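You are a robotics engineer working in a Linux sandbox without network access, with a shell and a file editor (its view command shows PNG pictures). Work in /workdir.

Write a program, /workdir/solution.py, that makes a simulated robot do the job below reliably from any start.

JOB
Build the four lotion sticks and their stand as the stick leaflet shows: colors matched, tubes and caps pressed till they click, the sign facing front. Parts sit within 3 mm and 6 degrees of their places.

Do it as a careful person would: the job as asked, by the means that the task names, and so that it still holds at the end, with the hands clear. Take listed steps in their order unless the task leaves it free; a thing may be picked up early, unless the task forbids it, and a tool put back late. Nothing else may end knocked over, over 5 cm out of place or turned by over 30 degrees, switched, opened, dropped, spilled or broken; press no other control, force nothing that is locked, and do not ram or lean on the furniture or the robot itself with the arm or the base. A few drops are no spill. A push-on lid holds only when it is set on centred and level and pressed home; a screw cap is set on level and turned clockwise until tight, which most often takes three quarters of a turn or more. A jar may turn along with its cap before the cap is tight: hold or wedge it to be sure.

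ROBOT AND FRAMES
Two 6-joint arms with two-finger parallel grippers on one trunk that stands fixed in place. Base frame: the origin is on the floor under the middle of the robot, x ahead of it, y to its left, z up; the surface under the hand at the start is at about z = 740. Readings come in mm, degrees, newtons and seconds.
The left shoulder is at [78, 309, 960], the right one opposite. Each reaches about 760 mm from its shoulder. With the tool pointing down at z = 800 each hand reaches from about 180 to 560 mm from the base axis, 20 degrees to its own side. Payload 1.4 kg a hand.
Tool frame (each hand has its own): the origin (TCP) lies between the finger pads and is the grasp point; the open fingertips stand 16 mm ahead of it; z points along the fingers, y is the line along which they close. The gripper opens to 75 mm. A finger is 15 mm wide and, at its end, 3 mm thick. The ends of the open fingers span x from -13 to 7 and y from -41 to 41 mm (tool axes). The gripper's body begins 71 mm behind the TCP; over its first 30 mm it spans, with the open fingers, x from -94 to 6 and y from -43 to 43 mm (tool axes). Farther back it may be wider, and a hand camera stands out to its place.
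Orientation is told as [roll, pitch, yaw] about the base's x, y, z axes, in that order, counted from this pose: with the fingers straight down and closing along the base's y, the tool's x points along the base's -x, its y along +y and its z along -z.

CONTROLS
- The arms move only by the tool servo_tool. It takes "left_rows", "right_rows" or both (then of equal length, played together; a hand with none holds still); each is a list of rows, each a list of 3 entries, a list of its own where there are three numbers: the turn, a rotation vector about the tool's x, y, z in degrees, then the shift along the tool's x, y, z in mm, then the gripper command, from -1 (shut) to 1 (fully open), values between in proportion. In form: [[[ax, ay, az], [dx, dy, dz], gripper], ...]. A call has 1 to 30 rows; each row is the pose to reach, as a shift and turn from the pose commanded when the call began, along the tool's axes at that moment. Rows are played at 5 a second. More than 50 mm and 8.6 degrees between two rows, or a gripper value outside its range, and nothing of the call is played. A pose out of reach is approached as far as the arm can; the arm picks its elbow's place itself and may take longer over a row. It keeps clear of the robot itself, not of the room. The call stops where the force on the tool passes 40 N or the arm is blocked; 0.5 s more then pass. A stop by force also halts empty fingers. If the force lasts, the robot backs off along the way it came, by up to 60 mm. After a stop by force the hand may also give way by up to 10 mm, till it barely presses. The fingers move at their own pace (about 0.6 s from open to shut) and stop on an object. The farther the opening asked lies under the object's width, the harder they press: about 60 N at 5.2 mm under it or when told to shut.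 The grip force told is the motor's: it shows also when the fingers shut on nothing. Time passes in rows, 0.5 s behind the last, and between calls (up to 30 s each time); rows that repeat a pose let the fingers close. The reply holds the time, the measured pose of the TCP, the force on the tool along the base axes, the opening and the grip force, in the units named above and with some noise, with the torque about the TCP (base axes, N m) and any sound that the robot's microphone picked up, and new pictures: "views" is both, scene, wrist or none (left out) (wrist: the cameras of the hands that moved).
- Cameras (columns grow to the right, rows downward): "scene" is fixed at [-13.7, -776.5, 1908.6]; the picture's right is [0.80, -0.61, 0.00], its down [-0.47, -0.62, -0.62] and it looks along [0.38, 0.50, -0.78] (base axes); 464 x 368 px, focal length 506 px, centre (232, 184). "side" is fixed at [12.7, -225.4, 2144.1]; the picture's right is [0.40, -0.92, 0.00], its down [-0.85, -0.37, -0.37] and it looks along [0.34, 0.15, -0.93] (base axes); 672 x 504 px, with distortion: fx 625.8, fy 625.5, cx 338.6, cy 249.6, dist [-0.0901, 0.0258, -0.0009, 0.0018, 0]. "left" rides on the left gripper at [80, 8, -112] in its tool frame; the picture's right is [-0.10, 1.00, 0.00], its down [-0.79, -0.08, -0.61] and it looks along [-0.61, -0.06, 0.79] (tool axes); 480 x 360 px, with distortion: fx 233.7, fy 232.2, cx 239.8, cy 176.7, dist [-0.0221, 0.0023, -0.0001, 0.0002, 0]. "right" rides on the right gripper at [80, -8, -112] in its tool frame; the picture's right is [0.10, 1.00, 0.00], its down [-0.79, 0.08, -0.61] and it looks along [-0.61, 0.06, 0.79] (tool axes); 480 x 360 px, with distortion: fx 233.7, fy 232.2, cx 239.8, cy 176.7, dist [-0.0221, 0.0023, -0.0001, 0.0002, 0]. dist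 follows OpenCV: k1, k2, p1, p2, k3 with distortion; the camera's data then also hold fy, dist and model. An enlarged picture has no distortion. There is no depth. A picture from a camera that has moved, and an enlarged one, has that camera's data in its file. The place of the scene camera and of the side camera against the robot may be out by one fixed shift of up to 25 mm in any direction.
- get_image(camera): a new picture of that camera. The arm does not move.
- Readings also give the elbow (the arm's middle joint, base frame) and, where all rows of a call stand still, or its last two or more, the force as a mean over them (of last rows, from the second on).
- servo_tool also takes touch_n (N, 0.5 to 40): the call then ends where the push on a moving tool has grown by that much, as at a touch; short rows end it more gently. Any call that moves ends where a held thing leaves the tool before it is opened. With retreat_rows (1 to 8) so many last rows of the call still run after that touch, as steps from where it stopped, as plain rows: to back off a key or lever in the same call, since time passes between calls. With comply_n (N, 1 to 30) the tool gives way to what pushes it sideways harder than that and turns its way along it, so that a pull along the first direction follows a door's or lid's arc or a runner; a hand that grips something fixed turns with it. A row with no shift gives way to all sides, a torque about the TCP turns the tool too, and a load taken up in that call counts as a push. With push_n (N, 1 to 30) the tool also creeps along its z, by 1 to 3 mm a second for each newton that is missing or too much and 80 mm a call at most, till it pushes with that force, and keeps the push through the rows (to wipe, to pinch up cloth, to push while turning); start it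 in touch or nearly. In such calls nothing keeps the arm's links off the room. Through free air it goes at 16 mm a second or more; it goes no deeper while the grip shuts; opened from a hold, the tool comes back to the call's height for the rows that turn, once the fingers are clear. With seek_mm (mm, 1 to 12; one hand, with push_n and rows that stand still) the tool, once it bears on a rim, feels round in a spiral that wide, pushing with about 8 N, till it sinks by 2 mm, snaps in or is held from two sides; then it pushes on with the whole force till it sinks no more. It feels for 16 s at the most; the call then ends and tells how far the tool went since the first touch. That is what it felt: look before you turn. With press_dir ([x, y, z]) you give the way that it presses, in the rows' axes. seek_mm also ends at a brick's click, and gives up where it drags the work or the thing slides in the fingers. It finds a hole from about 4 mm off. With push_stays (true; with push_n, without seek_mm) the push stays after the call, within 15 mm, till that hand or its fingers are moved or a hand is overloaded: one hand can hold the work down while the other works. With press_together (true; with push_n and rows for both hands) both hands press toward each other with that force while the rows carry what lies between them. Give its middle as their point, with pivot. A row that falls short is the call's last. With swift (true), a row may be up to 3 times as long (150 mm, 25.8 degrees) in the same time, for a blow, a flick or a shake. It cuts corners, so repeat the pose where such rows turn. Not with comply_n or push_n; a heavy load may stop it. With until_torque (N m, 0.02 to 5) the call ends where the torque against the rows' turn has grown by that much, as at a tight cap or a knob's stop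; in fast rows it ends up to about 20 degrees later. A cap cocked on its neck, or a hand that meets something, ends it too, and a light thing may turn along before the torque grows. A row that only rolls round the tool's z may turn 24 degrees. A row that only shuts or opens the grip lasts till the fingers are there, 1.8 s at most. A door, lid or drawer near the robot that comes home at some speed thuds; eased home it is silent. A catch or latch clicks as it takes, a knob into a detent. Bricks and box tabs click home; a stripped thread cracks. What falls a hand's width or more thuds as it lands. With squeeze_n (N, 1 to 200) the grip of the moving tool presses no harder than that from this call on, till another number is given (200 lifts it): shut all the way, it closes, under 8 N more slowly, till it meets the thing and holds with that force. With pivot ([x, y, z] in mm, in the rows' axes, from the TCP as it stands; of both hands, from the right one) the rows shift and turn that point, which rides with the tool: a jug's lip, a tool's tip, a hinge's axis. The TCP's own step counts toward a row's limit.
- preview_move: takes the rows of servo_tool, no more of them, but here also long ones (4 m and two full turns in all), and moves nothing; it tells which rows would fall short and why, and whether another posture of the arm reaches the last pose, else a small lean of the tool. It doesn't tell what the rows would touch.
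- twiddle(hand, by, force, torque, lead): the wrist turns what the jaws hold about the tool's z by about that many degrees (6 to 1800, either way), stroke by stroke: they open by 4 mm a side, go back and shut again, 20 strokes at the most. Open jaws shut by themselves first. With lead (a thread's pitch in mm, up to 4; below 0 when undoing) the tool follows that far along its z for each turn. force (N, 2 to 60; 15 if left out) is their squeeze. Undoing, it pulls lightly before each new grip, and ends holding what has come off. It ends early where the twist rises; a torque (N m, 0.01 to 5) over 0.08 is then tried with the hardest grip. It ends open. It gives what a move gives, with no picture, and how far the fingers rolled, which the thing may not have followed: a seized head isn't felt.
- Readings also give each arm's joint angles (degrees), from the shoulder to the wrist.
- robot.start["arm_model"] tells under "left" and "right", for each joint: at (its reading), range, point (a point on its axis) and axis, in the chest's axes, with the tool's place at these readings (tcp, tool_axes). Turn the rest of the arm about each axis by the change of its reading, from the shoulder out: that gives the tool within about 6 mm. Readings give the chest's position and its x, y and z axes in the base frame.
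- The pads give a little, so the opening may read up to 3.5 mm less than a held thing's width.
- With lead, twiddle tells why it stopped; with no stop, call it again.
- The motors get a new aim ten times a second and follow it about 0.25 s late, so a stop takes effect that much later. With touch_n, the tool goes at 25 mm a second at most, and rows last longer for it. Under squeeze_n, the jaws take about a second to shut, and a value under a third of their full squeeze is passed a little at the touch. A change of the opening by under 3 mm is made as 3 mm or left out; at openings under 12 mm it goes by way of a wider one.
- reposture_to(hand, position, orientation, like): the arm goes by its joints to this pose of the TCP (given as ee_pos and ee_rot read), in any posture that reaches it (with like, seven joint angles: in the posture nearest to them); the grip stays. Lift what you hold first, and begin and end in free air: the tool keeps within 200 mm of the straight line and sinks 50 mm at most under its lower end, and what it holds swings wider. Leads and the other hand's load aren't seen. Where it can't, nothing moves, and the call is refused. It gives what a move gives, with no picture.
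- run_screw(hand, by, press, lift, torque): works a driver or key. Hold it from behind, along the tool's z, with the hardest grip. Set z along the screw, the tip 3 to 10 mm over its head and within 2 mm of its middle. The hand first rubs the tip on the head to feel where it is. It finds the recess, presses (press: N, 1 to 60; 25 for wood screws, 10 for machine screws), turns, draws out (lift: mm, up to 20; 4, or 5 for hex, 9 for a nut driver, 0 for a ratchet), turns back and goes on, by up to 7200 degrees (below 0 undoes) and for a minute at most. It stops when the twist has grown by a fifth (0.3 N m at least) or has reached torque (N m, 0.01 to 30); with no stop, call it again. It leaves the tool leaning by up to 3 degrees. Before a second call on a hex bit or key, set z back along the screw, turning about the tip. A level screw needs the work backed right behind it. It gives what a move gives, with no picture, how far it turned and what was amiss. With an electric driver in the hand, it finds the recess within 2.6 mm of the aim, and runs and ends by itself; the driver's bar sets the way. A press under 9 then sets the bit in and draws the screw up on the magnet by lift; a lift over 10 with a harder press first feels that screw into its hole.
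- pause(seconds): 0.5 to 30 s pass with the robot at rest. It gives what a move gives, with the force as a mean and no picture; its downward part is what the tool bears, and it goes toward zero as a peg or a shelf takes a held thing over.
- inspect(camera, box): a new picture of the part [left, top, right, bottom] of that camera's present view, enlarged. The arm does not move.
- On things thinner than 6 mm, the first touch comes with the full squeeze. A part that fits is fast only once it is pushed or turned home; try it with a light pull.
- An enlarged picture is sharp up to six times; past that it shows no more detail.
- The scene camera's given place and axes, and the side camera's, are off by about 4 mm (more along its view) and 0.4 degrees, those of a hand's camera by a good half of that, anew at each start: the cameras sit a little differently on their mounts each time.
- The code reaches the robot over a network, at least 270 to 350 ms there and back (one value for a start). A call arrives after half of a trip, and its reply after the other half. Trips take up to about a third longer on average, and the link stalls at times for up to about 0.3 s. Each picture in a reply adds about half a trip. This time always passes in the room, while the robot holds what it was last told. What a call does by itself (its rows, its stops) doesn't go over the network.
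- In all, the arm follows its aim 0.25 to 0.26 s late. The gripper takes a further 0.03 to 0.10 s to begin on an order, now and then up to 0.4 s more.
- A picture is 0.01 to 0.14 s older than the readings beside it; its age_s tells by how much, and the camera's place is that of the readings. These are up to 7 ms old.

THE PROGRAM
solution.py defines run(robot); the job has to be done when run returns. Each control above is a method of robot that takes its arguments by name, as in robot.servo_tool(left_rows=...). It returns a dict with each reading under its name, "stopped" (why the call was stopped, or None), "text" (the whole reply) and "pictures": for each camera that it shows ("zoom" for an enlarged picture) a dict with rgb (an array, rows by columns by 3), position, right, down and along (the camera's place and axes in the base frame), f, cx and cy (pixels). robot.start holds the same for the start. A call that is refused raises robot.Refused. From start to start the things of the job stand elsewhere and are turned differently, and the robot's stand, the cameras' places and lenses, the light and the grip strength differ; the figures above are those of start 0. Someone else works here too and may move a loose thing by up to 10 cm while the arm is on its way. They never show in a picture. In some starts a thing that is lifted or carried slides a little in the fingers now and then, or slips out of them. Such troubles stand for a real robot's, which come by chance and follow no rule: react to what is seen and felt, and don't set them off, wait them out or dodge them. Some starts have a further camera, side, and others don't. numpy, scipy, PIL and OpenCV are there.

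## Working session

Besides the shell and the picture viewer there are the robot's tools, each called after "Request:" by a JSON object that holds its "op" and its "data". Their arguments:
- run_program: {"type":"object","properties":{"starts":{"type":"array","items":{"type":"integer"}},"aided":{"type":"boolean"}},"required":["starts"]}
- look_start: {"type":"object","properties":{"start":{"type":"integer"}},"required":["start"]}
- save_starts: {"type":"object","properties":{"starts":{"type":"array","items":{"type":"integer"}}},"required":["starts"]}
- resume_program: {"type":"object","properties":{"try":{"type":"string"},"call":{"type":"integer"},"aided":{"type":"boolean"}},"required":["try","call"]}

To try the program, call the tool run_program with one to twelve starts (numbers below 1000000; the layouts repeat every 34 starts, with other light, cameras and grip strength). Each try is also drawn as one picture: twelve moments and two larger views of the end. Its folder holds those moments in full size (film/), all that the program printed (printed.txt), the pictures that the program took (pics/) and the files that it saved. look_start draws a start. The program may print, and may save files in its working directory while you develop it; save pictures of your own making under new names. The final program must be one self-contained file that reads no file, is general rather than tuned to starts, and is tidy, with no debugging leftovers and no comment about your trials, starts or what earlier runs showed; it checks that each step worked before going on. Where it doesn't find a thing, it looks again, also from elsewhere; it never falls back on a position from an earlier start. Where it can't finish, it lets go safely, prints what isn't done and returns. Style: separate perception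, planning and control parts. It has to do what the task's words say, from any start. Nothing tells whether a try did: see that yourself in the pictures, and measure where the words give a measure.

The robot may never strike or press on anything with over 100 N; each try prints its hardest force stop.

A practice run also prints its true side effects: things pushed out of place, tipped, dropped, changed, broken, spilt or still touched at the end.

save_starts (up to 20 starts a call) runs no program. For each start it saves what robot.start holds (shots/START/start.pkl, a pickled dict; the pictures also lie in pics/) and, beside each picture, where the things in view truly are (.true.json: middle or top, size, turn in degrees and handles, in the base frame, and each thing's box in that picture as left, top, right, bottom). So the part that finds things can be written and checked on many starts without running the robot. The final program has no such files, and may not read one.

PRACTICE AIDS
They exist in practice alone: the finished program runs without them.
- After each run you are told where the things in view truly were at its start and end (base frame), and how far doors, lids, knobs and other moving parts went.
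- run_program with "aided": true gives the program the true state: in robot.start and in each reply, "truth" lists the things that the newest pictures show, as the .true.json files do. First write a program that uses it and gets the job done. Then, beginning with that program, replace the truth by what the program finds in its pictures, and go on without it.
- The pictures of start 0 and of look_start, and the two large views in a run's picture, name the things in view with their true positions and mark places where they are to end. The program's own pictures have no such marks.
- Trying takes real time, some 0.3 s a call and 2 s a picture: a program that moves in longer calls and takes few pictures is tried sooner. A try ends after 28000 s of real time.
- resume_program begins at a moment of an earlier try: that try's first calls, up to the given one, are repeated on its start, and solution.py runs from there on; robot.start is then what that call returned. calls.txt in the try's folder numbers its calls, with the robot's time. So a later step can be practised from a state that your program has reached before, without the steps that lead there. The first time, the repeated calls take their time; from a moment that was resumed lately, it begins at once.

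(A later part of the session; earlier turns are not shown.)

```bash
cd /workdir && cat src/60_building.py
```

```text
# ======================================================================================
# Control 3: setting a held part into its seat
# ======================================================================================

HOVER = 2.5
PROBE = 3.5
AIM = 0.9


class Fitter:
    """Feels a part into its seat: aim by eye just above the mouth, dip a little, see whether it went in."""

    def __init__(self, scout, part, seat):
        self.scout, self.driver, self.world = scout, scout.driver, scout.world
        self.part, self.seat, self.arm, self.handling = part, seat, part.carrier, HANDLING[part.kind]
        self.bases = bases_of(self.world, part)
        self.eyes = [self.arm]

    def target(self, height=0.0):
        return shift(Z * height) @ true_seat(self.world, self.part, self.seat)

    def tool(self, height):
        return self.target(height) @ inverse(self.part.place)

    def offset(self):
        return offset(self.part, self.target())

    def foot(self, height):
        """Points of the part's foot when it is so high above its seat."""
        skin = self.part.shape.skin
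        return apply(self.target(height), skin[(skin[:, 2] < 3) & (abs(skin[:, 0]) > abs(skin[:, 0]).max() - 35)])

    def look(self, touched=False):
        """Measures the part and what it goes into; returns what was seen."""
        stand = self.world.stand
        self.part.loosen(np.multiply(CARRIED, 1.0 if touched else 0.3))
        if touched:
            stand.loosen(TOUCHED)
        for base in self.bases:
            base.put(stand.pose @ home(self.world, base), UPRIGHT if base.kind == "post" else SEATED, stand)
            base.loosen(np.multiply(ROCKED, touched))
        things = [self.part] + (self.bases or [stand])
        points = np.vstack([thing.skin for thing in [self.part] + self.bases] + [self.foot(self.handling.mouth)])
        return [thing for arm in self.eyes for thing in self.scout.look(arm, things, points, 12)]

    def carry(self):
        """Carries the part over the stand; returns what is seen from there."""
        self.driver.park(self.world.other(self.arm))
        self.driver.travel(self.arm, self.tool(self.handling.clear + 18))
        self.part.loosen(CARRIED)
        return self.scout.look(self.arm, [self.world.stand]) + self.look()

    def come(self):
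        """Brings the part to just above its seat."""
        driver, stand, handling = self.driver, self.world.stand, self.handling
        if stand not in self.carry():
            if not self.scout.confirm(stand):
                stand.lose()
                raise Failed("the stand isn't where it was")
            self.carry()
        if self.part.kind == "sign":
            self.add_eye()
        if handling.clear > handling.mouth:
            driver.line(self.arm, self.tool(handling.clear + 6), rest=1)
            self.look()
            driver.line(self.arm, self.tool(handling.mouth + 10), pace=8, rest=1)

    def add_eye(self):
        """Brings the other hand's camera to watch from the side."""
        other, mouth = self.world.other(self.arm), self.handling.mouth
        points = np.vstack([self.foot(mouth + height) for height in (-8 if self.bases else 1, 3, 12)])
        if self.scout.go_to_see(other, points, [self.part] + self.bases, points.mean(0) - self.arm.camera[:3, 3]):
            self.eyes = [other, self.arm]
            self.scout.look(other, [self.world.stand])
            self.look()

    def aim(self):
        gain = 1.0
        for landing in range(8):
            step = difference(self.tool(self.handling.mouth + HOVER), self.arm.pose)
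            self.driver.land(self.arm, nudge(self.arm.pose, gain * step))
            self.look()
            beside = self.offset()[0]
            if beside < AIM * (1 + 0.1 * landing):
                break
            gain = 1.0 if beside > 2 or landing == 0 else 0.6

    def dip(self):
        """Lowers the part a little into the mouth; False if it stays on the rim or slips off beside it."""
        depth = self.handling.mouth - PROBE
        for _ in range(2):
            self.driver.line(self.arm, shift(Z * min(depth - self.offset()[1], -1)) @ self.arm.pose, pace=1.4)
            self.look(touched=True)
            beside, above = self.offset()
            if not depth + 1 < above < self.handling.mouth - 1:
                break
        return above < depth + 1.5 and beside < 2

    def enter(self):
        for attempt in range(8):
            if attempt == (0 if self.part.kind in ("cap", "post") else 2):
                self.add_eye()
            self.aim()
            if self.dip():
                return
            self.driver.line(self.arm, shift(Z * (self.handling.mouth + 8 - self.offset()[1])) @ self.arm.pose, pace=3)
            self.look(touched=True)
        raise Failed(f"the {self.part.name} doesn't go in")

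    def lower(self):
        """Guides the part down inside its seat, as far as it goes freely."""
        above, lowest = self.offset()[1], self.handling.short + 2
        while above > lowest + 5:
            self.driver.line(self.arm, self.tool(max(above - 14, lowest)), pace=3)
            self.look(touched=True)
            before, above = above, self.offset()[1]
            if before - above < 2:
                break

    def centre(self):
        """Evens out a part just above its seat, where it may lean on what guides it."""
        for _ in range(5):
            if self.offset()[0] < AIM:
                break
            self.driver.line(self.arm, self.tool(2.5), pace=2, rest=1)
            self.look(touched=True)

    def press(self):
        """Pushes the part home, harder and harder till it clicks or is seen to be down."""
        driver, handling = self.driver, self.handling
        for force in (4, 10, 15, 20, 25, 30, 30) if handling.snaps else (4, 6, 9):
            if force > 4 or not handling.short:
                aside = 0.7 * (self.target()[:2, 3] - self.part.pose[:2, 3])
                driver.push(self.arm, force, 7, aside, **({} if handling.snaps else {"comply_n": 2}))
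            if not handling.snaps:
                self.look(touched=True)
            if driver.heard_click() if handling.snaps else self.offset()[1] < 3 + 2 * handling.short:
                return
        raise Failed(f"the {self.part.name} doesn't go home")

    def fit(self):
        self.come()
        self.driver.sounds.clear()
        self.enter()
        self.lower()
        if self.part.kind == "sign":
            self.centre()
        self.press()
        self.driver.relax(self.arm)


# ======================================================================================
# Control 4: the job
# ======================================================================================

TRIES = 5
TRAY_LEEWAY = 48.0


class Builder:
    def __init__(self, driver):
        self.driver, self.world, self.scout = driver, driver.world, Scout(driver)
        self.leeway = TRAY_LEEWAY

    def approach(self, arm, thing, hold, opening):
        """Brings the open fingers to a pose in a thing's axes."""
        driver = self.driver
        driver.park(self.world.other(arm))
        driver.travel(arm, thing.pose @ hold @ shift(0, 0, -BACK_OFF), opening)
        for back in (BACK_OFF, 22):
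            if back < BACK_OFF:
                driver.line(arm, thing.pose @ hold @ shift(0, 0, -back), rest=1)
            if thing not in self.scout.look(arm, [thing]):
                thing.lose()
                raise Failed(f"the {thing.name} isn't where it was")
        if not reaches(arm, thing.pose @ hold, slack=2):
            raise NoWay(f"the {thing.name} is farther away than it seemed")
        driver.line(arm, thing.pose @ hold @ shift(0, 0, -6))
        driver.line(arm, thing.pose @ hold)
        driver.settle(arm, thing.pose @ hold, 0.8)

    def drag_stand(self):
        """Slides the stand towards the work place as far as one grip takes it, bearing most of its weight."""
        driver, stand = self.driver, self.world.stand
        self.scout.locate(stand)
        arm, pinch, path = plan_drag(self.world)
        self.approach(arm, stand, pinch, PINCH_OPENING)
        driver.push(arm, 5, 9)
        driver.grip(arm, 0, squeeze_n=200)
        pinch = inverse(stand.pose) @ arm.pose
        for leg in [path[k:k + 4] for k in range(0, len(path), 4)] + [path[-1:]]:
            if arm.opening > 20:
                driver.line(arm, *(shift(Z * 5.5) @ pose @ pinch for pose in leg), pace=10)
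        driver.relax(arm)
        pose = arm.pose @ inverse(pinch)
        stand.put(standing(*pose[:2, 3], TABLE_Z, yaw_of(pose)), SLID_ALONG if arm.opening > 20 else SPOTTED)
        driver.grip(arm, PINCH_OPENING - 8)
        driver.line(arm, shift(Z * 60) @ arm.pose, rest=1)
        if not self.scout.confirm(stand, [arm]):
            stand.lose()
            raise Failed("the stand didn't follow the hand")

    def take(self, part, plan):
        """Grips and lifts a part, unless the hand holds it already."""
        if plan.pick is None:
            return
        driver, arm, handling = self.driver, plan.arm, HANDLING[part.kind]
        self.approach(arm, part, plan.pick @ plan.hold, handling.width + 22)
        way, start = drawn_in(arm, part, plan.hold, self.leeway) if part.kind == "sign" else (0, None)
        driver.grip(arm, 0, squeeze_n=12)
        if not -3.5 < arm.opening - handling.width < (20 if part.kind == "sign" else 2):
            part.loosen(NUDGED if part.carrier else SHIFTED)
            raise Failed(f"the fingers missed the {part.name}")
        part.put(arm.pose @ between_pads(inverse(arm.pose) @ part.pose @ plan.pick, plan.hold), GRIPPED, arm)
        arm.held = part
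        if part.kind == "sign":
            self.leeway -= way
            self.draw_in(arm, start)
        else:
            driver.grip(arm, 0, squeeze_n=handling.squeeze)
        driver.line(arm, shift(Z * LIFT) @ arm.pose, pace=8, rest=1)
        driver.grip(arm, 0, squeeze_n=handling.squeeze)
        if -3.5 < arm.opening - handling.width < 2 and self.scout.confirm(part, [arm]):
            return
        if part.kind != "sign":
            driver.line(arm, shift(-Z * LIFT) @ arm.pose, pace=8)
            driver.relax(arm)
            self.release(arm, part.pose, SHIFTED)
        raise Failed(f"the fingers took the {part.name} badly")

    def draw_in(self, arm, tool):
        """Draws the sign to where it can be lifted; a full grip would wedge it in its racks."""
        for _ in range(3):
            self.driver.line(arm, tool, pace=5, rest=1)
            self.driver.grip(arm, 0, squeeze_n=HANDLING["sign"].squeeze / 2)
            if reaches(arm, shift(Z * LIFT) @ arm.pose, slack=-5):
                break

    def release(self, arm, pose, spread, carrier=None):
        """Lets go of a part, which then settles at about this pose, and backs off."""
        driver, part = self.driver, arm.held
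        part.put(pose, spread, carrier)
        arm.held = None
        driver.grip(arm, HANDLING[part.kind].width + 10, squeeze_n=200)
        driver.line(arm, arm.pose @ shift(0, 0, -BACK_OFF), rest=1)

    def set_aside(self, part):
        """Sets a part down on the bare table, from where it can be taken anew."""
        driver, plan = self.driver, plan_transfer(self.world, part, free_spots(self.world))
        if plan is None:
            if not part.carrier:
                part.lose()
            raise Failed(f"no hand can move the {part.name}")
        arm = plan.arm
        self.take(part, plan)
        driver.park(self.world.other(arm))
        driver.travel(arm, shift(Z * LIFT) @ plan.end @ inverse(part.place))
        part.loosen(CARRIED)
        self.scout.look(arm, [part])
        driver.line(arm, shift(Z * 8) @ plan.end @ inverse(part.place), pace=8, rest=1)
        driver.push(arm, 3, 10)
        driver.relax(arm)
        self.release(arm, standing(*part.pose[:2, 3], TABLE_Z, yaw_of(part.pose)), SHIFTED)
        if not self.scout.confirm(part, [arm]):
            part.lose()

    def assemble(self, part, plan):
        """Takes a part, sets it into a seat and checks that it sits there."""
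        scout, stand = self.scout, self.world.stand
        seat = inverse(stand.pose) @ plan.end
        self.take(part, plan)
        fitter = Fitter(scout, part, seat)
        fitter.fit()
        part.built = HANDLING[part.kind].snaps
        self.release(plan.arm, fitter.target(), SEATED, stand)
        eyes = [arm for arm in fitter.eyes if part.kind != "sign" or arm is not plan.arm]
        if scout.confirm(part, eyes, lambda: sits_right(part, stand.pose @ seat)):
            if part.kind == "post":
                scout.find_slot(plan.arm, part)
            part.built = part.kind != "post" or abs(difference(home(self.world, part), part.place)[5]) < 6
        elif not part.built:
            if not scout.confirm(part):
                part.lose()
            raise Failed(f"the {part.name} isn't in its seat")

    def place(self, part):
        """Brings a part to its place, or else makes that possible."""
        world, stand = self.world, self.world.stand
        self.scout.locate(stand)
        self.scout.locate(part)
        plan = plan_transfer(world, part, [(cost, stand.pose @ seat) for cost, seat in seats_for(world, part)])
        if plan:
            self.assemble(part, plan)
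        elif part.carrier in world.arms or at_work_place(stand):
            self.set_aside(part)
        else:
            self.drag_stand()

    def recover(self):
        """Gets both hands into free air."""
        for arm in self.world.arms:
            try:
                if not arm.held and self.driver.asked[arm.name] == 0:
                    self.driver.grip(arm, min(arm.opening + 15, WIDEST), squeeze_n=200)
                lift = raised(arm, arm.angles, min(arm.pose[2, 3] + 70, 990))
                if lift:
                    self.driver.follow(arm, lift, 10, rest=1)
                if arm.held:
                    arm.held.loosen(SLID)
                    self.scout.look(arm, [arm.held])
            except Failed as trouble:
                print(trouble)

    def persist(self, done, step):
        """Repeats a step till it is done."""
        for _ in range(TRIES):
            if done():
                break
            try:
                step()
            except (Failed, self.driver.robot.Refused) as trouble:
                print(trouble)
                self.recover()

    def empty_hands(self):
        for arm in self.world.arms:
            self.persist(lambda: not arm.held, lambda: self.set_aside(arm.held))

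    def build(self):
        """Goes through the leaflet's steps; a part that resists is tried again after the others of its kind."""
        world = self.world
        self.scout.balance_colours()
        self.scout.survey()
        self.persist(lambda: world.stand.known and at_work_place(world.stand), self.drag_stand)
        for parts in world.parts.values():
            for part in parts * 2:
                self.persist(lambda: part.built, lambda: self.place(part))
                self.empty_hands()
            if not all(part.built for part in parts):
                return

    def finish(self):
        for arm in self.world.arms:
            self.persist(lambda: is_parked(arm), lambda: self.driver.park(arm))


def between_pads(grasp, hold):
    """A part's pose in the tool's axes once the closing pads have centred and squared it."""
    planned = inverse(hold)
    pad = apply(hold, PAD)
    moved = (apply(grasp, pad) - PAD) * (1, 0, 1)
    return shift(moved) @ nudge(planned, np.r_[0, 0, 0, 0, difference(grasp, planned)[4], 0], PAD)


def run(robot):
    builder = Builder(Driver(robot))
    try:
        builder.build()
    except (Failed, robot.Refused) as trouble:
        print(trouble)
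    builder.finish()
    left = [part.name for parts in builder.world.parts.values() for part in parts if not part.built]
    print("Not done: " + ", ".join(left) if left else "All parts are in place.")
```

```bash
cd /workdir && cat src/50_control.py src/42_handling.py
```

```text
# ======================================================================================
# Control 1: moving the arms
# ======================================================================================

ROW_MM, ROW_DEGREES = 42.0, 7.5
SWERVE = np.array([0.45, 0, 0, 0, 0.6, 0.8])


def downward(arm, force):
    """The options of a move that presses straight down."""
    return {"push_n": force, "press_dir": (-arm.pose[2, :3]).tolist()}


class Driver:
    """Moves the arms and takes pictures."""

    def __init__(self, robot):
        self.robot = robot
        pictures = {name: robot.get_image(camera=name)["pictures"][name] for name in ("left", "right")}
        self.world = World(robot.start, pictures)
        self.asked = {arm.name: WIDEST for arm in self.world.arms}
        self.sounds = []

    def call(self, name, **arguments):
        reply = getattr(self.robot, name)(**arguments)
        for arm in self.world.arms:
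            if f"{arm.name}_ee_pos" in reply:
                arm.read(reply)
        self.sounds += [line for line in reply["text"].splitlines() if line.startswith("heard")]
        for arm in self.world.arms:
            part = arm.held
            if part and (arm.opening < HANDLING[part.kind].width / 2
                         or f"{arm.name} hand): the held thing left" in (reply.get("stopped") or "")):
                part.lose()
                arm.held = None
                raise Failed(f"the {part.name} isn't in the fingers")
        return reply

    def heard_click(self):
        return any(word in sound for sound in self.sounds for word in ("snap", "click"))

    def rows(self, arm, readings):
        """Poses, as the arm would read them, as the argument of a move."""
        back, grip = inverse(arm.reading), 2 * self.asked[arm.name] / WIDEST - 1
        return {f"{arm.name}_rows": [[turn_of(back @ pose).tolist(), (back @ pose)[:3, 3].tolist(), grip]
                                     for pose in readings]}

    def play(self, arm, readings, **options):
        return self.call("servo_tool", **self.rows(arm, readings), **options)

    def allows(self, arm, path):
        """Whether the robot finds a path of joint angles clear of itself."""
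        readings = [arm.chain.forward(angles)[0] for angles in path[::-(1 + len(path) // 30)][::-1]]
        return "would meet" not in self.robot.preview_move(**self.rows(arm, readings))["text"]

    def follow(self, arm, path, pace=ROW_MM, rest=0, **options):
        """Moves through joint angles at `pace` mm a row; False if the move was stopped."""
        knots = np.array([arm.angles] + list(path))
        poses = [arm.chain.forward(angles)[0] for angles in knots]
        steps = [difference(b, a) for a, b in zip(poses, poses[1:])]
        cost = np.cumsum([0] + [max(length(s[:3]) / pace, length(s[3:]) / ROW_DEGREES, 1e-6) for s in steps])
        marks = np.linspace(0, cost[-1], int(cost[-1]) + 2)[1:]
        rows = [arm.chain.forward(angles)[0] for angles in np.transpose([np.interp(marks, cost, k) for k in knots.T])]
        rows += rows[-1:] * rest
        while rows:
            first, rows = rows[:29], rows[29:]
            if self.play(arm, first, **options)["stopped"]:
                return False
        return True

    def travel(self, arm, goal, opening=None):
        """Goes to a pose through free air."""
        if opening is not None:
            self.asked[arm.name] = opening
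        paths = itertools.islice(routes(self.world, arm, goal, max(arm.opening, self.asked[arm.name])), 12)
        path = next((path for path in paths if self.allows(arm, path)), None)
        if path is None:
            raise NoWay(f"the {arm.name} hand has no free way to {np.round(goal[:3, 3])}")
        arrived = self.follow(arm, path, 32 if arm.held else ROW_MM, rest=1)
        if not arrived or length(difference(goal, arm.pose)) > 25:
            raise NoWay(f"the {arm.name} hand was stopped on its way")

    def park(self, arm, first=True):
        """Takes a hand out of the way; the other one goes before it if it is shut in."""
        try:
            if not is_parked(arm):
                self.travel(arm, parking_pose(arm))
        except NoWay:
            if not first:
                raise
            self.park(self.world.other(arm), False)
            self.park(arm, False)

    def line(self, arm, *goals, pace=15.0, **options):
        """Goes straight through poses; False if the move was stopped."""
        path = [arm.angles]
        for goal in goals:
            leg = straight(arm, goal, path[-1])
            if leg is None:
                raise NoWay(f"the {arm.name} hand can't reach {np.round(goal[:3, 3])}")
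            path += leg
        return self.follow(arm, path[1:], pace, **options)

    def settle(self, arm, goal, within, at=PAD):
        """Corrects what friction and sag have left of the way to a pose, as it shows at a point of the tool."""
        for _ in range(4):
            miss = apply(goal, at) - apply(arm.pose, at)
            if length(miss[:2]) < within and abs(miss[2]) < 1.2 and length(difference(goal, arm.pose)[3:]) < 1.0:
                break
            self.line(arm, goal)

    def land(self, arm, goal, height=8.0):
        """Comes down on a pose slowly, each joint always from the same side, so that friction acts alike."""
        way = difference(shift(Z * height) @ goal, arm.pose)
        if length(way[:3]) > 25 or length(way[3:]) > 5:
            self.line(arm, shift(Z * height) @ goal, pace=8)
        end = arm.angles_for(goal, arm.angles)
        top = arm.angles_for(shift(Z * height) @ goal, arm.angles)
        if end is None or top is None:
            raise NoWay(f"the {arm.name} hand can't reach {np.round(goal[:3, 3])}")
        rows = [arm.chain.forward(end + (top - end) * down + SWERVE * aside)[0]
                for down, aside in zip((1, 1, 0.83, 0.66, 0.5, 0.33, 0.16, 0), (0.5, 1, 0.75, 0.5, 0.25, 0, 0, 0))]
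        return not self.play(arm, rows)["stopped"]

    def grip(self, arm, opening, **options):
        self.asked[arm.name] = opening
        self.play(arm, [arm.reading] * 2, **options)

    def push(self, arm, force, rows, aside=(0, 0), **options):
        """Creeps down till the tool pushes with a force."""
        self.play(arm, [shift(*aside, 0) @ arm.reading] * rows, **downward(arm, force), **options)

    def relax(self, arm):
        """Takes the strain out of the soft arm, so that it won't spring when it lets go."""
        self.push(arm, 1, 5, comply_n=1)

    def picture(self, arm, points=None, margin=8.0):
        """A picture of a hand's camera, enlarged so that it just holds the points."""
        if points is None:
            return View(self.call("get_image", camera=arm.name)["pictures"][arm.name], arm.gain)
        seen = apply(inverse(arm.camera), points)
        pixels, size = arm.lens.pixels(seen), arm.lens.size
        extra = margin * arm.lens.focal[0] / max(seen[:, 2].min(), 50)
        low, high = np.clip(pixels.min(0) - extra, 0, size), np.clip(pixels.max(0) + extra, 0, size)
        half = size / 2 * np.clip(((high - low) / size).max(), 1 / 6, 1)
        middle = np.clip((low + high) / 2, half, size - half)
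        box = [int(round(value)) for value in (*(middle - half), *(middle + half))]
        return View(self.call("inspect", camera=arm.name, box=box)["pictures"]["zoom"], arm.gain)


# ======================================================================================
# Planning 2: how to take a part, and where it goes
# ======================================================================================

WIDEST = 75.0
BACK_OFF = 45.0
LIFT = 40.0

# Where the pads take a part, how wide it is there and how hard they squeeze; how far above its seat it
# must come in, meets the seat's mouth and is let go; and whether it clicks home.
Handling = namedtuple("Handling", "height width squeeze clear mouth short snaps")
HANDLING = {
    "dial": Handling(42, 5.4, 20, WELL_DEPTH, WELL_DEPTH, 0, False),
    "tube": Handling(30, 30.4, 40, 39, 7, 0, True),
    "refill": Handling(49, 23, 25, 45, 45, 12, False),
    "cap": Handling(20, 32, 40, 23, 10, 0, True),
    "post": Handling(122, 16, 40, SOCKET_DEPTH, SOCKET_DEPTH, 0, False),
    "sign": Handling(52, 4, 40, 75, 50, 0, False),
}
SEAT_HEIGHTS = {"dial": 0.0, "tube": 18.0, "refill": 25.0, "cap": 60.0}

Transfer = namedtuple("Transfer", "arm pick hold end")


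def stick_seat(part):
    """Where a part of a stick belongs, in the stand's axes."""
    return shift(*WELLS[part.colour], STAND_TOP - WELL_DEPTH + SEAT_HEIGHTS[part.kind])


def post_seat(socket):
    """The post's slot faces the other socket."""
    return standing(*socket, STAND_TOP - SOCKET_DEPTH, 0 if socket[0] < 0 else 180)


SIGN_SEAT = shift(0, SOCKETS[0][1], STAND_TOP - SOCKET_DEPTH + SLOT_FLOOR)


def turned(seat, step, cost=0.0):
    """A seat in all its turns about the vertical as (cost, pose); `cost` is per degree."""
    return [(cost * abs(yaw), seat @ turn(Z * yaw)) for yaw in range(step - 180, 181, step)]


def seats_for(world, part):
    """(cost, pose in the stand's axes) of the seats that will do for a part.

    A tube's label should face the front; a post that no hand can turn far enough may go in crosswise first.
    """
    if part.kind == "sign":
        return [(0, SIGN_SEAT)]
    if part.kind == "post":
        return turned(post_seat(SOCKETS[world.parts["post"].index(part)]), 90, 1.0)
    return turned(stick_seat(part), 15, 5.0 * (part.kind == "tube"))


def home(world, part):
    """A part's place in the finished build, in the stand's axes."""
    return min(seats_for(world, part), key=lambda option: option[0])[1]


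def bases_of(world, part):
    """The parts that a part goes onto or into."""
    kind = {"tube": "dial", "refill": "tube", "cap": "tube", "sign": "post"}.get(part.kind)
    return [base for base in world.parts.get(kind, []) if base.colour == part.colour]


def true_seat(world, part, seat):
    """A seat in the base frame; a stick's part goes to where the mouth of the part below it is seen."""
    if part.colour:
        for base in bases_of(world, part):
            mouth = apply(base.place, Z * (seat[2, 3] + HANDLING[part.kind].mouth - base.place[2, 3]))
            seat = standing(*mouth[:2], seat[2, 3], yaw_of(seat))
    return world.stand.pose @ seat


def offset(part, pose):
    """How far a part's foot is beside, and how far above, where a pose would have it."""
    ends = np.outer((-1, 1), X) * {"sign": 95, "post": 8}.get(part.kind, 0)
    misses = apply(part.pose, ends) - apply(pose, ends)
    return np.linalg.norm(misses[:, :2], axis=1).max(), misses[:, 2].max()


def sits_right(part, pose):
    """Whether a part is down in a seat at this pose; the sign has the play of its posts."""
    miss = apply(inverse(pose), part.middle) - part.shape.middle
    return length(miss[:2]) < (7 if part.kind == "sign" else 3) and -8 < miss[2] < 4 and lean(part.pose) < 5


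def free_spots(world):
    """(cost, pose) of places on the bare table for a part, best where both hands reach."""
    taken = cKDTree(np.vstack([thing.skin[:, :2] for thing in world.known() if thing.carrier not in world.arms]))
    spots = [np.array([x, y]) for x in range(230, 600, 60) for y in range(-435, 436, 60)]
    return [(0.1 * length(spot - (470, -15)), pose) for spot in spots if taken.query(spot)[0] > 50
            for _, pose in turned(standing(*spot, TABLE_Z), 30)]


def holds(part):
    """The ways to hold a part, as poses of the tool in its axes."""
    step = {"post": 90, "sign": 180}.get(part.kind, 15)
    tilts = (14,) if part.kind == "sign" else (8, 15, 22, 30, 38, 45)
    return np.array([turn(Z * heading) @ tool_pose(Z * HANDLING[part.kind].height, 0, tilt) @ shift(-PAD)
                     for heading in range(0, 360, step) for tilt in tilts])


def picks(part, hold):
    """(cost, pose) of a part as the fingers may take it: the thin sign squares up once it is lifted."""
    if part.kind != "sign":
        return [(0, np.eye(4))]
    return [(1.5 * max(abs(over), 6) + 3 * abs(yaw), nudge(np.eye(4), np.r_[0, 0, 0, over, 0, yaw], apply(hold, PAD)))
            for over in range(-40, 41, 2) for yaw in range(-15, 16, 5)]


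def drawn_in(arm, sign, hold, leeway):
    """How far to draw the sign, tray and all, and the tool's pose there.

    Slanted fingers would jam it in its racks, and far out the arm can't hold them upright.
    """
    inward = sign.pose[:3, 1] * np.sign(sign.pose[:3, 1] @ (arm.chain.foot - sign.middle))
    options = [(cost + 0.15 * way, way, shift(way * inward) @ sign.pose @ pick @ hold)
               for way in np.linspace(0, leeway, 9) for cost, pick in picks(sign, hold)]
    for _, way, tool in sorted(options, key=lambda option: option[0]):
        if reaches(arm, tool, shift(Z * LIFT) @ tool, slack=-1):
            return way, tool
    raise NoWay("the sign is out of reach")


def can_take(world, arm, part, tool):
    return (reaches(arm, tool, tool @ shift(0, 0, -BACK_OFF), shift(Z * LIFT) @ tool)
            and all(clearance(world, arm, tool @ shift(0, 0, -back), HANDLING[part.kind].width + 22,
                              [part, *world.arms]) > 2 for back in (0, 20)))


def can_set(world, arm, part, tool):
    handling = HANDLING[part.kind]
    poses = tool, tool @ shift(0, 0, -BACK_OFF), shift(Z * (handling.clear + 18)) @ tool
    return (reaches(arm, *poses, slack=2 if arm.held is part else 4)
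            and clearance(world, arm, shift(Z * handling.short) @ tool, handling.width + 10, [part, *world.arms]) > 0)


def plan_transfer(world, part, goals):
    """The easiest way to bring a part to one of the goals, given as (cost, pose), or None."""
    options, ends = [], np.array([end for _, end in goals])
    for arm in world.arms:
        if arm.held is part:
            starts = [(0, None, inverse(part.place))]
        elif part.carrier in world.arms:
            continue
        else:
            starts = [(cost + awkwardness(arm, part.pose @ pick @ hold), pick, hold)
                      for hold in holds(part) for cost, pick in picks(part, hold)]
        for first, pick, hold in starts:
            options += [(first + cost + last, Transfer(arm, pick, hold, end))
                        for (cost, end), last in zip(goals, awkwardness(arm, ends @ hold))]
    verdicts = {}

    def passes(test, arm, tool):
        key = (test, arm, tuple(np.round(tool, 2).ravel()))
        if key not in verdicts:
            verdicts[key] = test(world, arm, part, tool)
        return verdicts[key]

    for _, plan in sorted(options, key=lambda option: option[0]):
        if ((plan.pick is None or passes(can_take, plan.arm, part.pose @ plan.pick @ plan.hold))
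                and passes(can_set, plan.arm, plan.end @ plan.hold)):
            return plan
    return None


# ======================================================================================
# Planning 3: sliding the stand to where both hands reach it
# ======================================================================================

WORK_PLACE = standing(295, -15, TABLE_Z, -90)
PINCH_OPENING = 52.0


def at_work_place(stand):
    miss = difference(WORK_PLACE, stand.pose)
    return length(miss[:2]) < 18 and abs(miss[5]) < 7


def stand_path(world):
    """Poses along which the stand slides to the work place, as far from other things as it can."""
    stand, step = world.stand, np.array([15.0, 15.0, 10.0])
    corner = np.array([*WORK_PLACE[:2, 3], yaw_of(WORK_PLACE)]) - step * (5, 20, 0)
    size = np.array([32, 38, 36])
    cells = np.indices(size).reshape(3, -1).T
    others = [thing.skin[:, :2] for thing in world.known() if stand not in (thing, thing.carrier)]
    others = cKDTree(np.vstack(others + [[(x, y) for x in (140, 710) for y in range(-600, 600, 5)]]))
    rim = np.unique(stand.shape.skin[:, :2].round(-1), axis=0)
    plane = np.stack(np.meshgrid(np.arange(0, 900, 4), np.arange(-600, 500, 4), indexing="ij"), -1)
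    room = others.query(plane)[0]
    gaps = np.zeros(size)
    for k in range(size[2]):
        points = (corner + step * cells[k::size[2]])[:, None, :2] + rim @ turn(Z * (corner[2] + k * step[2]))[:2, :2].T
        index = np.round((points - plane[0, 0]) / 4).astype(int)
        gaps[:, :, k] = room[index[..., 0], index[..., 1]].min(1).reshape(size[:2])
    price = 1 + (25 / (gaps.ravel() + 2)) ** 4
    links = []
    for move in itertools.product((-1, 0, 1), repeat=3):
        to = cells + move
        inside = np.flatnonzero(((to >= 0) & (to < size))[:, :2].all(1))
        to = np.ravel_multi_index(to[inside].T, size, mode="wrap")
        links.append((length(move) * (price[inside] + price[to]), inside, to))
    weights, rows, columns = map(np.concatenate, zip(*links))

    def cell(pose):
        index = np.round((np.array([*pose[:2, 3], yaw_of(pose)]) - corner) / step).astype(int)
        return np.ravel_multi_index(index, size, mode=("clip", "clip", "wrap"))

    onward = dijkstra(coo_matrix((weights, (rows, columns))), indices=cell(WORK_PLACE), return_predecessors=True)[1]
    nodes = [cell(stand.pose)]
    while onward[nodes[-1]] >= 0:
        nodes.append(onward[nodes[-1]])
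    path = np.vstack([[*stand.pose[:2, 3], yaw_of(stand.pose)], corner + step * cells[nodes[1:] or nodes]])
    path[:, 2] = np.unwrap(path[:, 2], period=360)
    path[1:-1] = (path[:-2] + path[1:-1] + path[2:]) / 3
    return [standing(x, y, stand.pose[2, 3], yaw) for x, y, yaw in path]


def stand_pinches():
    """Poses of the tool, in the stand's axes, that pinch the wood beside the wells with the fingertips."""
    wells = np.array(list(WELLS.values()))
    sites = [(spot, (90, -90)) for spot in (wells[1:] + wells[:-1]) / 2]
    sites += [((x, -41.4), (0, 180)) for x, _ in wells]
    return [tool_pose((*spot, STAND_TOP - WELL_DEPTH + 1.5 + 0.07 * tilt), heading, tilt) @ shift(0, 0, -16)
            for spot, headings in sites for heading in headings for tilt in (0, 12, 24)]


def plan_drag(world):
    """The hand and pinch that take the stand farthest on its way, and the stand's poses that far."""
    stand, path, options = world.stand, stand_path(world), []
    for arm, pinch in itertools.product(world.arms, stand_pinches()):
        if reaches(arm, path[0] @ pinch, path[0] @ pinch @ shift(0, 0, -BACK_OFF)):
            angles, count = None, 0
            for pose in path:
                angles = arm.angles_for(pose @ pinch, angles)
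                if angles is None or arm.chain.slack(angles) < 4:
                    break
                count += 1
            strain = awkwardness(arm, np.array(path[:count]) @ pinch).mean() + 0.1 * length(pinch[:2, 3])
            options.append((strain / 10 - count - 5 * (count == len(path)), count, arm, pinch))
    riders = [thing for thing in world.known() if stand in (thing, thing.carrier)] + world.arms
    for _, count, arm, pinch in sorted(options, key=lambda option: option[0]):
        if (count > 1 and clearance(world, arm, path[0] @ pinch, PINCH_OPENING, [stand, *world.arms]) > 3
                and all(clearance(world, arm, pose @ pinch, PINCH_OPENING, riders) > 8 for pose in path[:count:2])):
            return arm, pinch, path[1:count]
    raise Failed("no hand can move the stand")
```

```bash
cd /workdir && ls runs | tail -14; ls dev tools; cat tools/near.py; python3 tools/near.py 051 055 056 | cut -c1-220 | head -40
```

```text
053_start84
054_start84
055_start102
055_start103
055_start104
055_start105
055_start106
055_start107
056_start108
056_start109
056_start110
056_start111
056_start112
056_start113
dev:
base0.py
e1.py
e10.py
e11.py
e12.py
e13.py
e14.py
e2.py
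e3.py
e4.py
e5.py
e6.py
e7.py
e8.py
e9.py
hooks.py
job.py
x.py
x_drag.py

tools:
cal.py
drag.sh
ed.py
job.sh
lib.py
mk.sh
mont.py
near.py
simworld.py
st.py
sum.py
"""near.py RUN.. : slides in the fingers, high forces, weak fits"""
import re,glob,sys,numpy as np
for run in sys.argv[1:]:
  for f in sorted(glob.glob(f'/workdir/runs/{run}_*/dev.txt')):
    out=[];last=None;part=None;fmax=(0,'');unseen=0
    for l in open(f):
        if '=====' in l: part=' '.join(l.split('=====')[1].split()[:2]);last=None
        m=re.search(r'(?:held|grasp) \[([^]]*)\]',l)
        if m:
            g=np.array(m[1].split(),float)
            if last is not None and np.linalg.norm(g-last)>4.5: out.append(f"{part}@{l.split()[0][1:]} {np.round(g-last)}")
            last=g
        m=re.search(r' F \[([^]]*)\] w',l)
        if m and 'push_n' not in l:
            F=np.linalg.norm(np.array(m[1].split(),float))
            if F>fmax[0]: fmax=(round(F),f"{part}@{l.split()[0][1:]}")
    print(f.split('/')[3][4:],'Fmax',*fmax,'|',*out[:5])
start76 Fmax 10 first post@609 | first post@641 [ 17.   0. -10.] first post@644 [-13.   0.   8.]
start77 Fmax 10 None@64 |
start78 Fmax 10 sign right@781 |
start79 Fmax 13 orange cap@573 |
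start80 Fmax 10 sign right@842 |
start81 Fmax 10 sign right@834 | first post@722 [ 6.  0. -5.]
start102 Fmax 11 second post@696 | first post@667 [ 5.  0. -4.] first post@679 [ 9. -0. -8.] first post@682 [-5. -0.  5.]
start103 Fmax 10 None@68 |
start104 Fmax 11 green cap@536 |
start105 Fmax 13 orange cap@610 |
start106 Fmax 10 None@61 | first post@647 [ 4.  0. -4.] second post@676 [ 8.  0. -5.] second post@731 [-2.  0. 14.]
start107 Fmax 10 sign right@808 | second post@729 [-5. -1. -1.] sign right@826 [-6.  0. -2.]
start108 Fmax 10 purple refill@335 | first post@660 [ 4.  0. -4.]
start109 Fmax 13 orange cap@582 |
start110 Fmax 12 sign right@805 |
start111 Fmax 10 None@70 |
start112 Fmax 15 green cap@533 | first post@726 [ 17.   0. -11.]
start113 Fmax 10 sign right@765 | first post@655 [ 7.  0. -6.]
```

```bash
cd /workdir && cat dev/hooks.py | head -120; grep -n -E '^#(63[5-9]|64[0-6]) ' runs/051_start76/dev.txt | cut -c1-230 | head -50
```

```text
# ---------------------------------------------------------------- development hooks
import pickle,time,os,sys,traceback
np.set_printoptions(precision=1,suppress=True,linewidth=220)
class Dev:
    n=0;calls=0;log=open('dev.txt','w');t=0;driver=None;last=None;truth={};keep=True;reply=None;F=0;loud=False
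def T(x): return x[:3,3]
def say(*a,loud=False):
    line=f'[{Dev.calls} {Dev.t:.0f}s] '+' '.join(str(x) for x in a)
    Dev.log.write(line+'\n');Dev.log.flush()
    if loud: print(line)
def short(n): return ''.join(w[0] for w in n.split()[:-1])+n.split()[-1][:3].title()
def draw_layers(layers,hidden):
    v=layers[0].view;im=np.ascontiguousarray((255*(np.clip(v.rgb,0,255)/255)**.8).astype(np.uint8)[...,::-1])
    for l in layers:
        c=visible_contour(*l,[(o.shape,o.pose) for o in layers if o is not l]+list(hidden))[0]
        if not len(c.points): continue
        px,n,sh=trace(v,c,l.pose);o,w=edge_candidates(v,c,px,n,2);s=np.minimum(1,(w*np.exp(-.5*o**2)).max(1)/.3)
        for p,k in zip(px,s): cv2.circle(im,tuple((p*16).astype(int)),14,(0,int(255*k),int(255*(1-k))) if k<.99 else (255,255,0),-1,cv2.LINE_AA,4)
    return im
_align=align_shapes
def align_shapes(layers_of,covariance,hidden_by):
    fit=_align(layers_of,covariance,hidden_by);Dev.n+=1
    L=layers_of(fit.values);names={id(t.shape):t.name for t in Dev.driver.world.things}
    nm=[names.get(id(l.shape),'?') for l in L]
    im=draw_layers(L,hidden_by);cv2.putText(im,f'{Dev.n} {nm[0]} {fit.support[0]:.2f}',(4,352),0,.55,(0,255,255),1,cv2.LINE_AA)
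    os.makedirs('fit',exist_ok=True);cv2.imwrite(f'fit/{Dev.n:04d}.jpg',im)
    say(f'  fit{Dev.n}',' '.join(f'{short(n)}:{s:.2f}' for n,s in zip(nm[:4],fit.support)),f'({len(nm)}) seen {fit.seen[0]:.2f}',fit.values[:6],fit.values[6:12])
    if Dev.last is not None and Dev.keep:
        pickle.dump(dict(pic=Dev.last,gain=Dev.gain,names=nm,poses=[l.pose for l in L],up=L[0].up,support=fit.support,seen=fit.seen,
             hidden=[(names.get(id(s),None),p) for s,p in hidden_by],openings=[a.opening for a in Dev.driver.world.arms]),open(f'fit/{Dev.n:04d}.pkl','wb'))
    return fit
_call=Driver.call
def call(self,name,**k):
    Dev.driver=self;q0={a.name:a.angles for a in self.world.arms};r0={a.name:a.reading for a in self.world.arms}
    r=_call(self,name,**k);Dev.calls+=1;Dev.t=r.get('t',Dev.t);Dev.reply=r
    if name in('inspect','get_image'):
        Dev.last=list(r['pictures'].values())[0];Dev.gain=[a.gain for a in self.world.arms if a.name==k['camera']][0]
    else:
        known=('t:','left_','right_','chest','left joints','right joints')
        extra=[l[:150] for l in r['text'].split('\n') if l and not l.startswith(known)]
        for a in self.world.arms:
            if a.name+'_rows' in k or k.get('hand')==a.name:
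                Dev.F=r[a.name+'_ft_force'];rows=k.get(a.name+'_rows',[[[0,0,0],[0,0,0],0]])
                goal=r0[a.name]@shift(rows[-1][1])@turn(rows[-1][0]);q=a.chain.refine(goal,a.angles)
                if q is not None: open('moves.txt','a').write(' '.join([str(Dev.calls),a.name[0],str(len(rows)),str(int(len(k)>1)),str(int(a.held is not None))]+[f'{x:.3f}' for x in (*q0[a.name],*q,*a.angles)])+'\n')
                say(f'  {a.name[0].upper()} n={len(rows)}',T(goal)-T(r0[a.name]),*[f'{x}={y}' for x,y in k.items() if 'rows' not in x and x!='press_dir'],'err',T(a.reading)-T(goal),'at',T(a.pose),'F',np.array(r[a.name+'_ft_force']),'w',a.opening,r[a.name+'_finger_force'],(r['stopped'] or '')[:90],*extra)
    return r
Driver.call=call
_init=Driver.__init__
def init(self,robot): Dev.driver=None;_init(self,robot);Dev.calls=2;Dev.driver=self
Driver.__init__=init
def show(world):
    for t in world.known(): say('   ',t.name,t.pose[:3,3],f'yaw {bearing(t.pose[:3,0]):.1f} lean {lean(t.pose):.1f}')
    for a in world.arms: say('   ',a.name,a.errors)
def rel(w,th): P=inverse(w.stand.pose)@th.pose;return f'{th.name} on stand {T(P)} lean {lean(P):.1f} yaw {bearing(P[:3,0]):.1f}'
def state_of(o): return {k:(('ref',v.name) if isinstance(v,(Thing,Arm)) else v) for k,v in o.__dict__.items() if k not in('belief','shapes','chain','lens')}
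def save(d,name):
    w=d.world
    pickle.dump(dict(calls=Dev.calls,cov=w.belief.covariance,things=[state_of(t) for t in w.things+w.arms],asked=d.asked,start=Dev.start,pics=Dev.pics),open(f'{name}.state','wb'))
    say('SAVED',name,'after call',Dev.calls)
def begin(robot,state=None):
    if state is None:
        Dev.start={k:v for k,v in robot.start.items() if k!='pictures'};Dev.pics={k:robot.start['pictures'][k] for k in('left','right')};return Driver(robot)
    s=pickle.load(open(state,'rb'));Dev.start,Dev.pics=s['start'],s['pics']
    d=Driver.__new__(Driver);d.robot=robot;d.world=w=World(s['start'],s['pics']);d.asked=s['asked'];d.sounds=[]
    by={t.name:t for t in w.things+w.arms};w.belief.covariance=s['cov']
    for t,v in zip(w.things+w.arms,s['things']): t.__dict__.update({k:(by[x[1]] if isinstance(x,tuple) and x and x[0]=='ref' else x) for k,x in v.items()})
    Dev.driver=d;Dev.calls=s['calls'];return d
```

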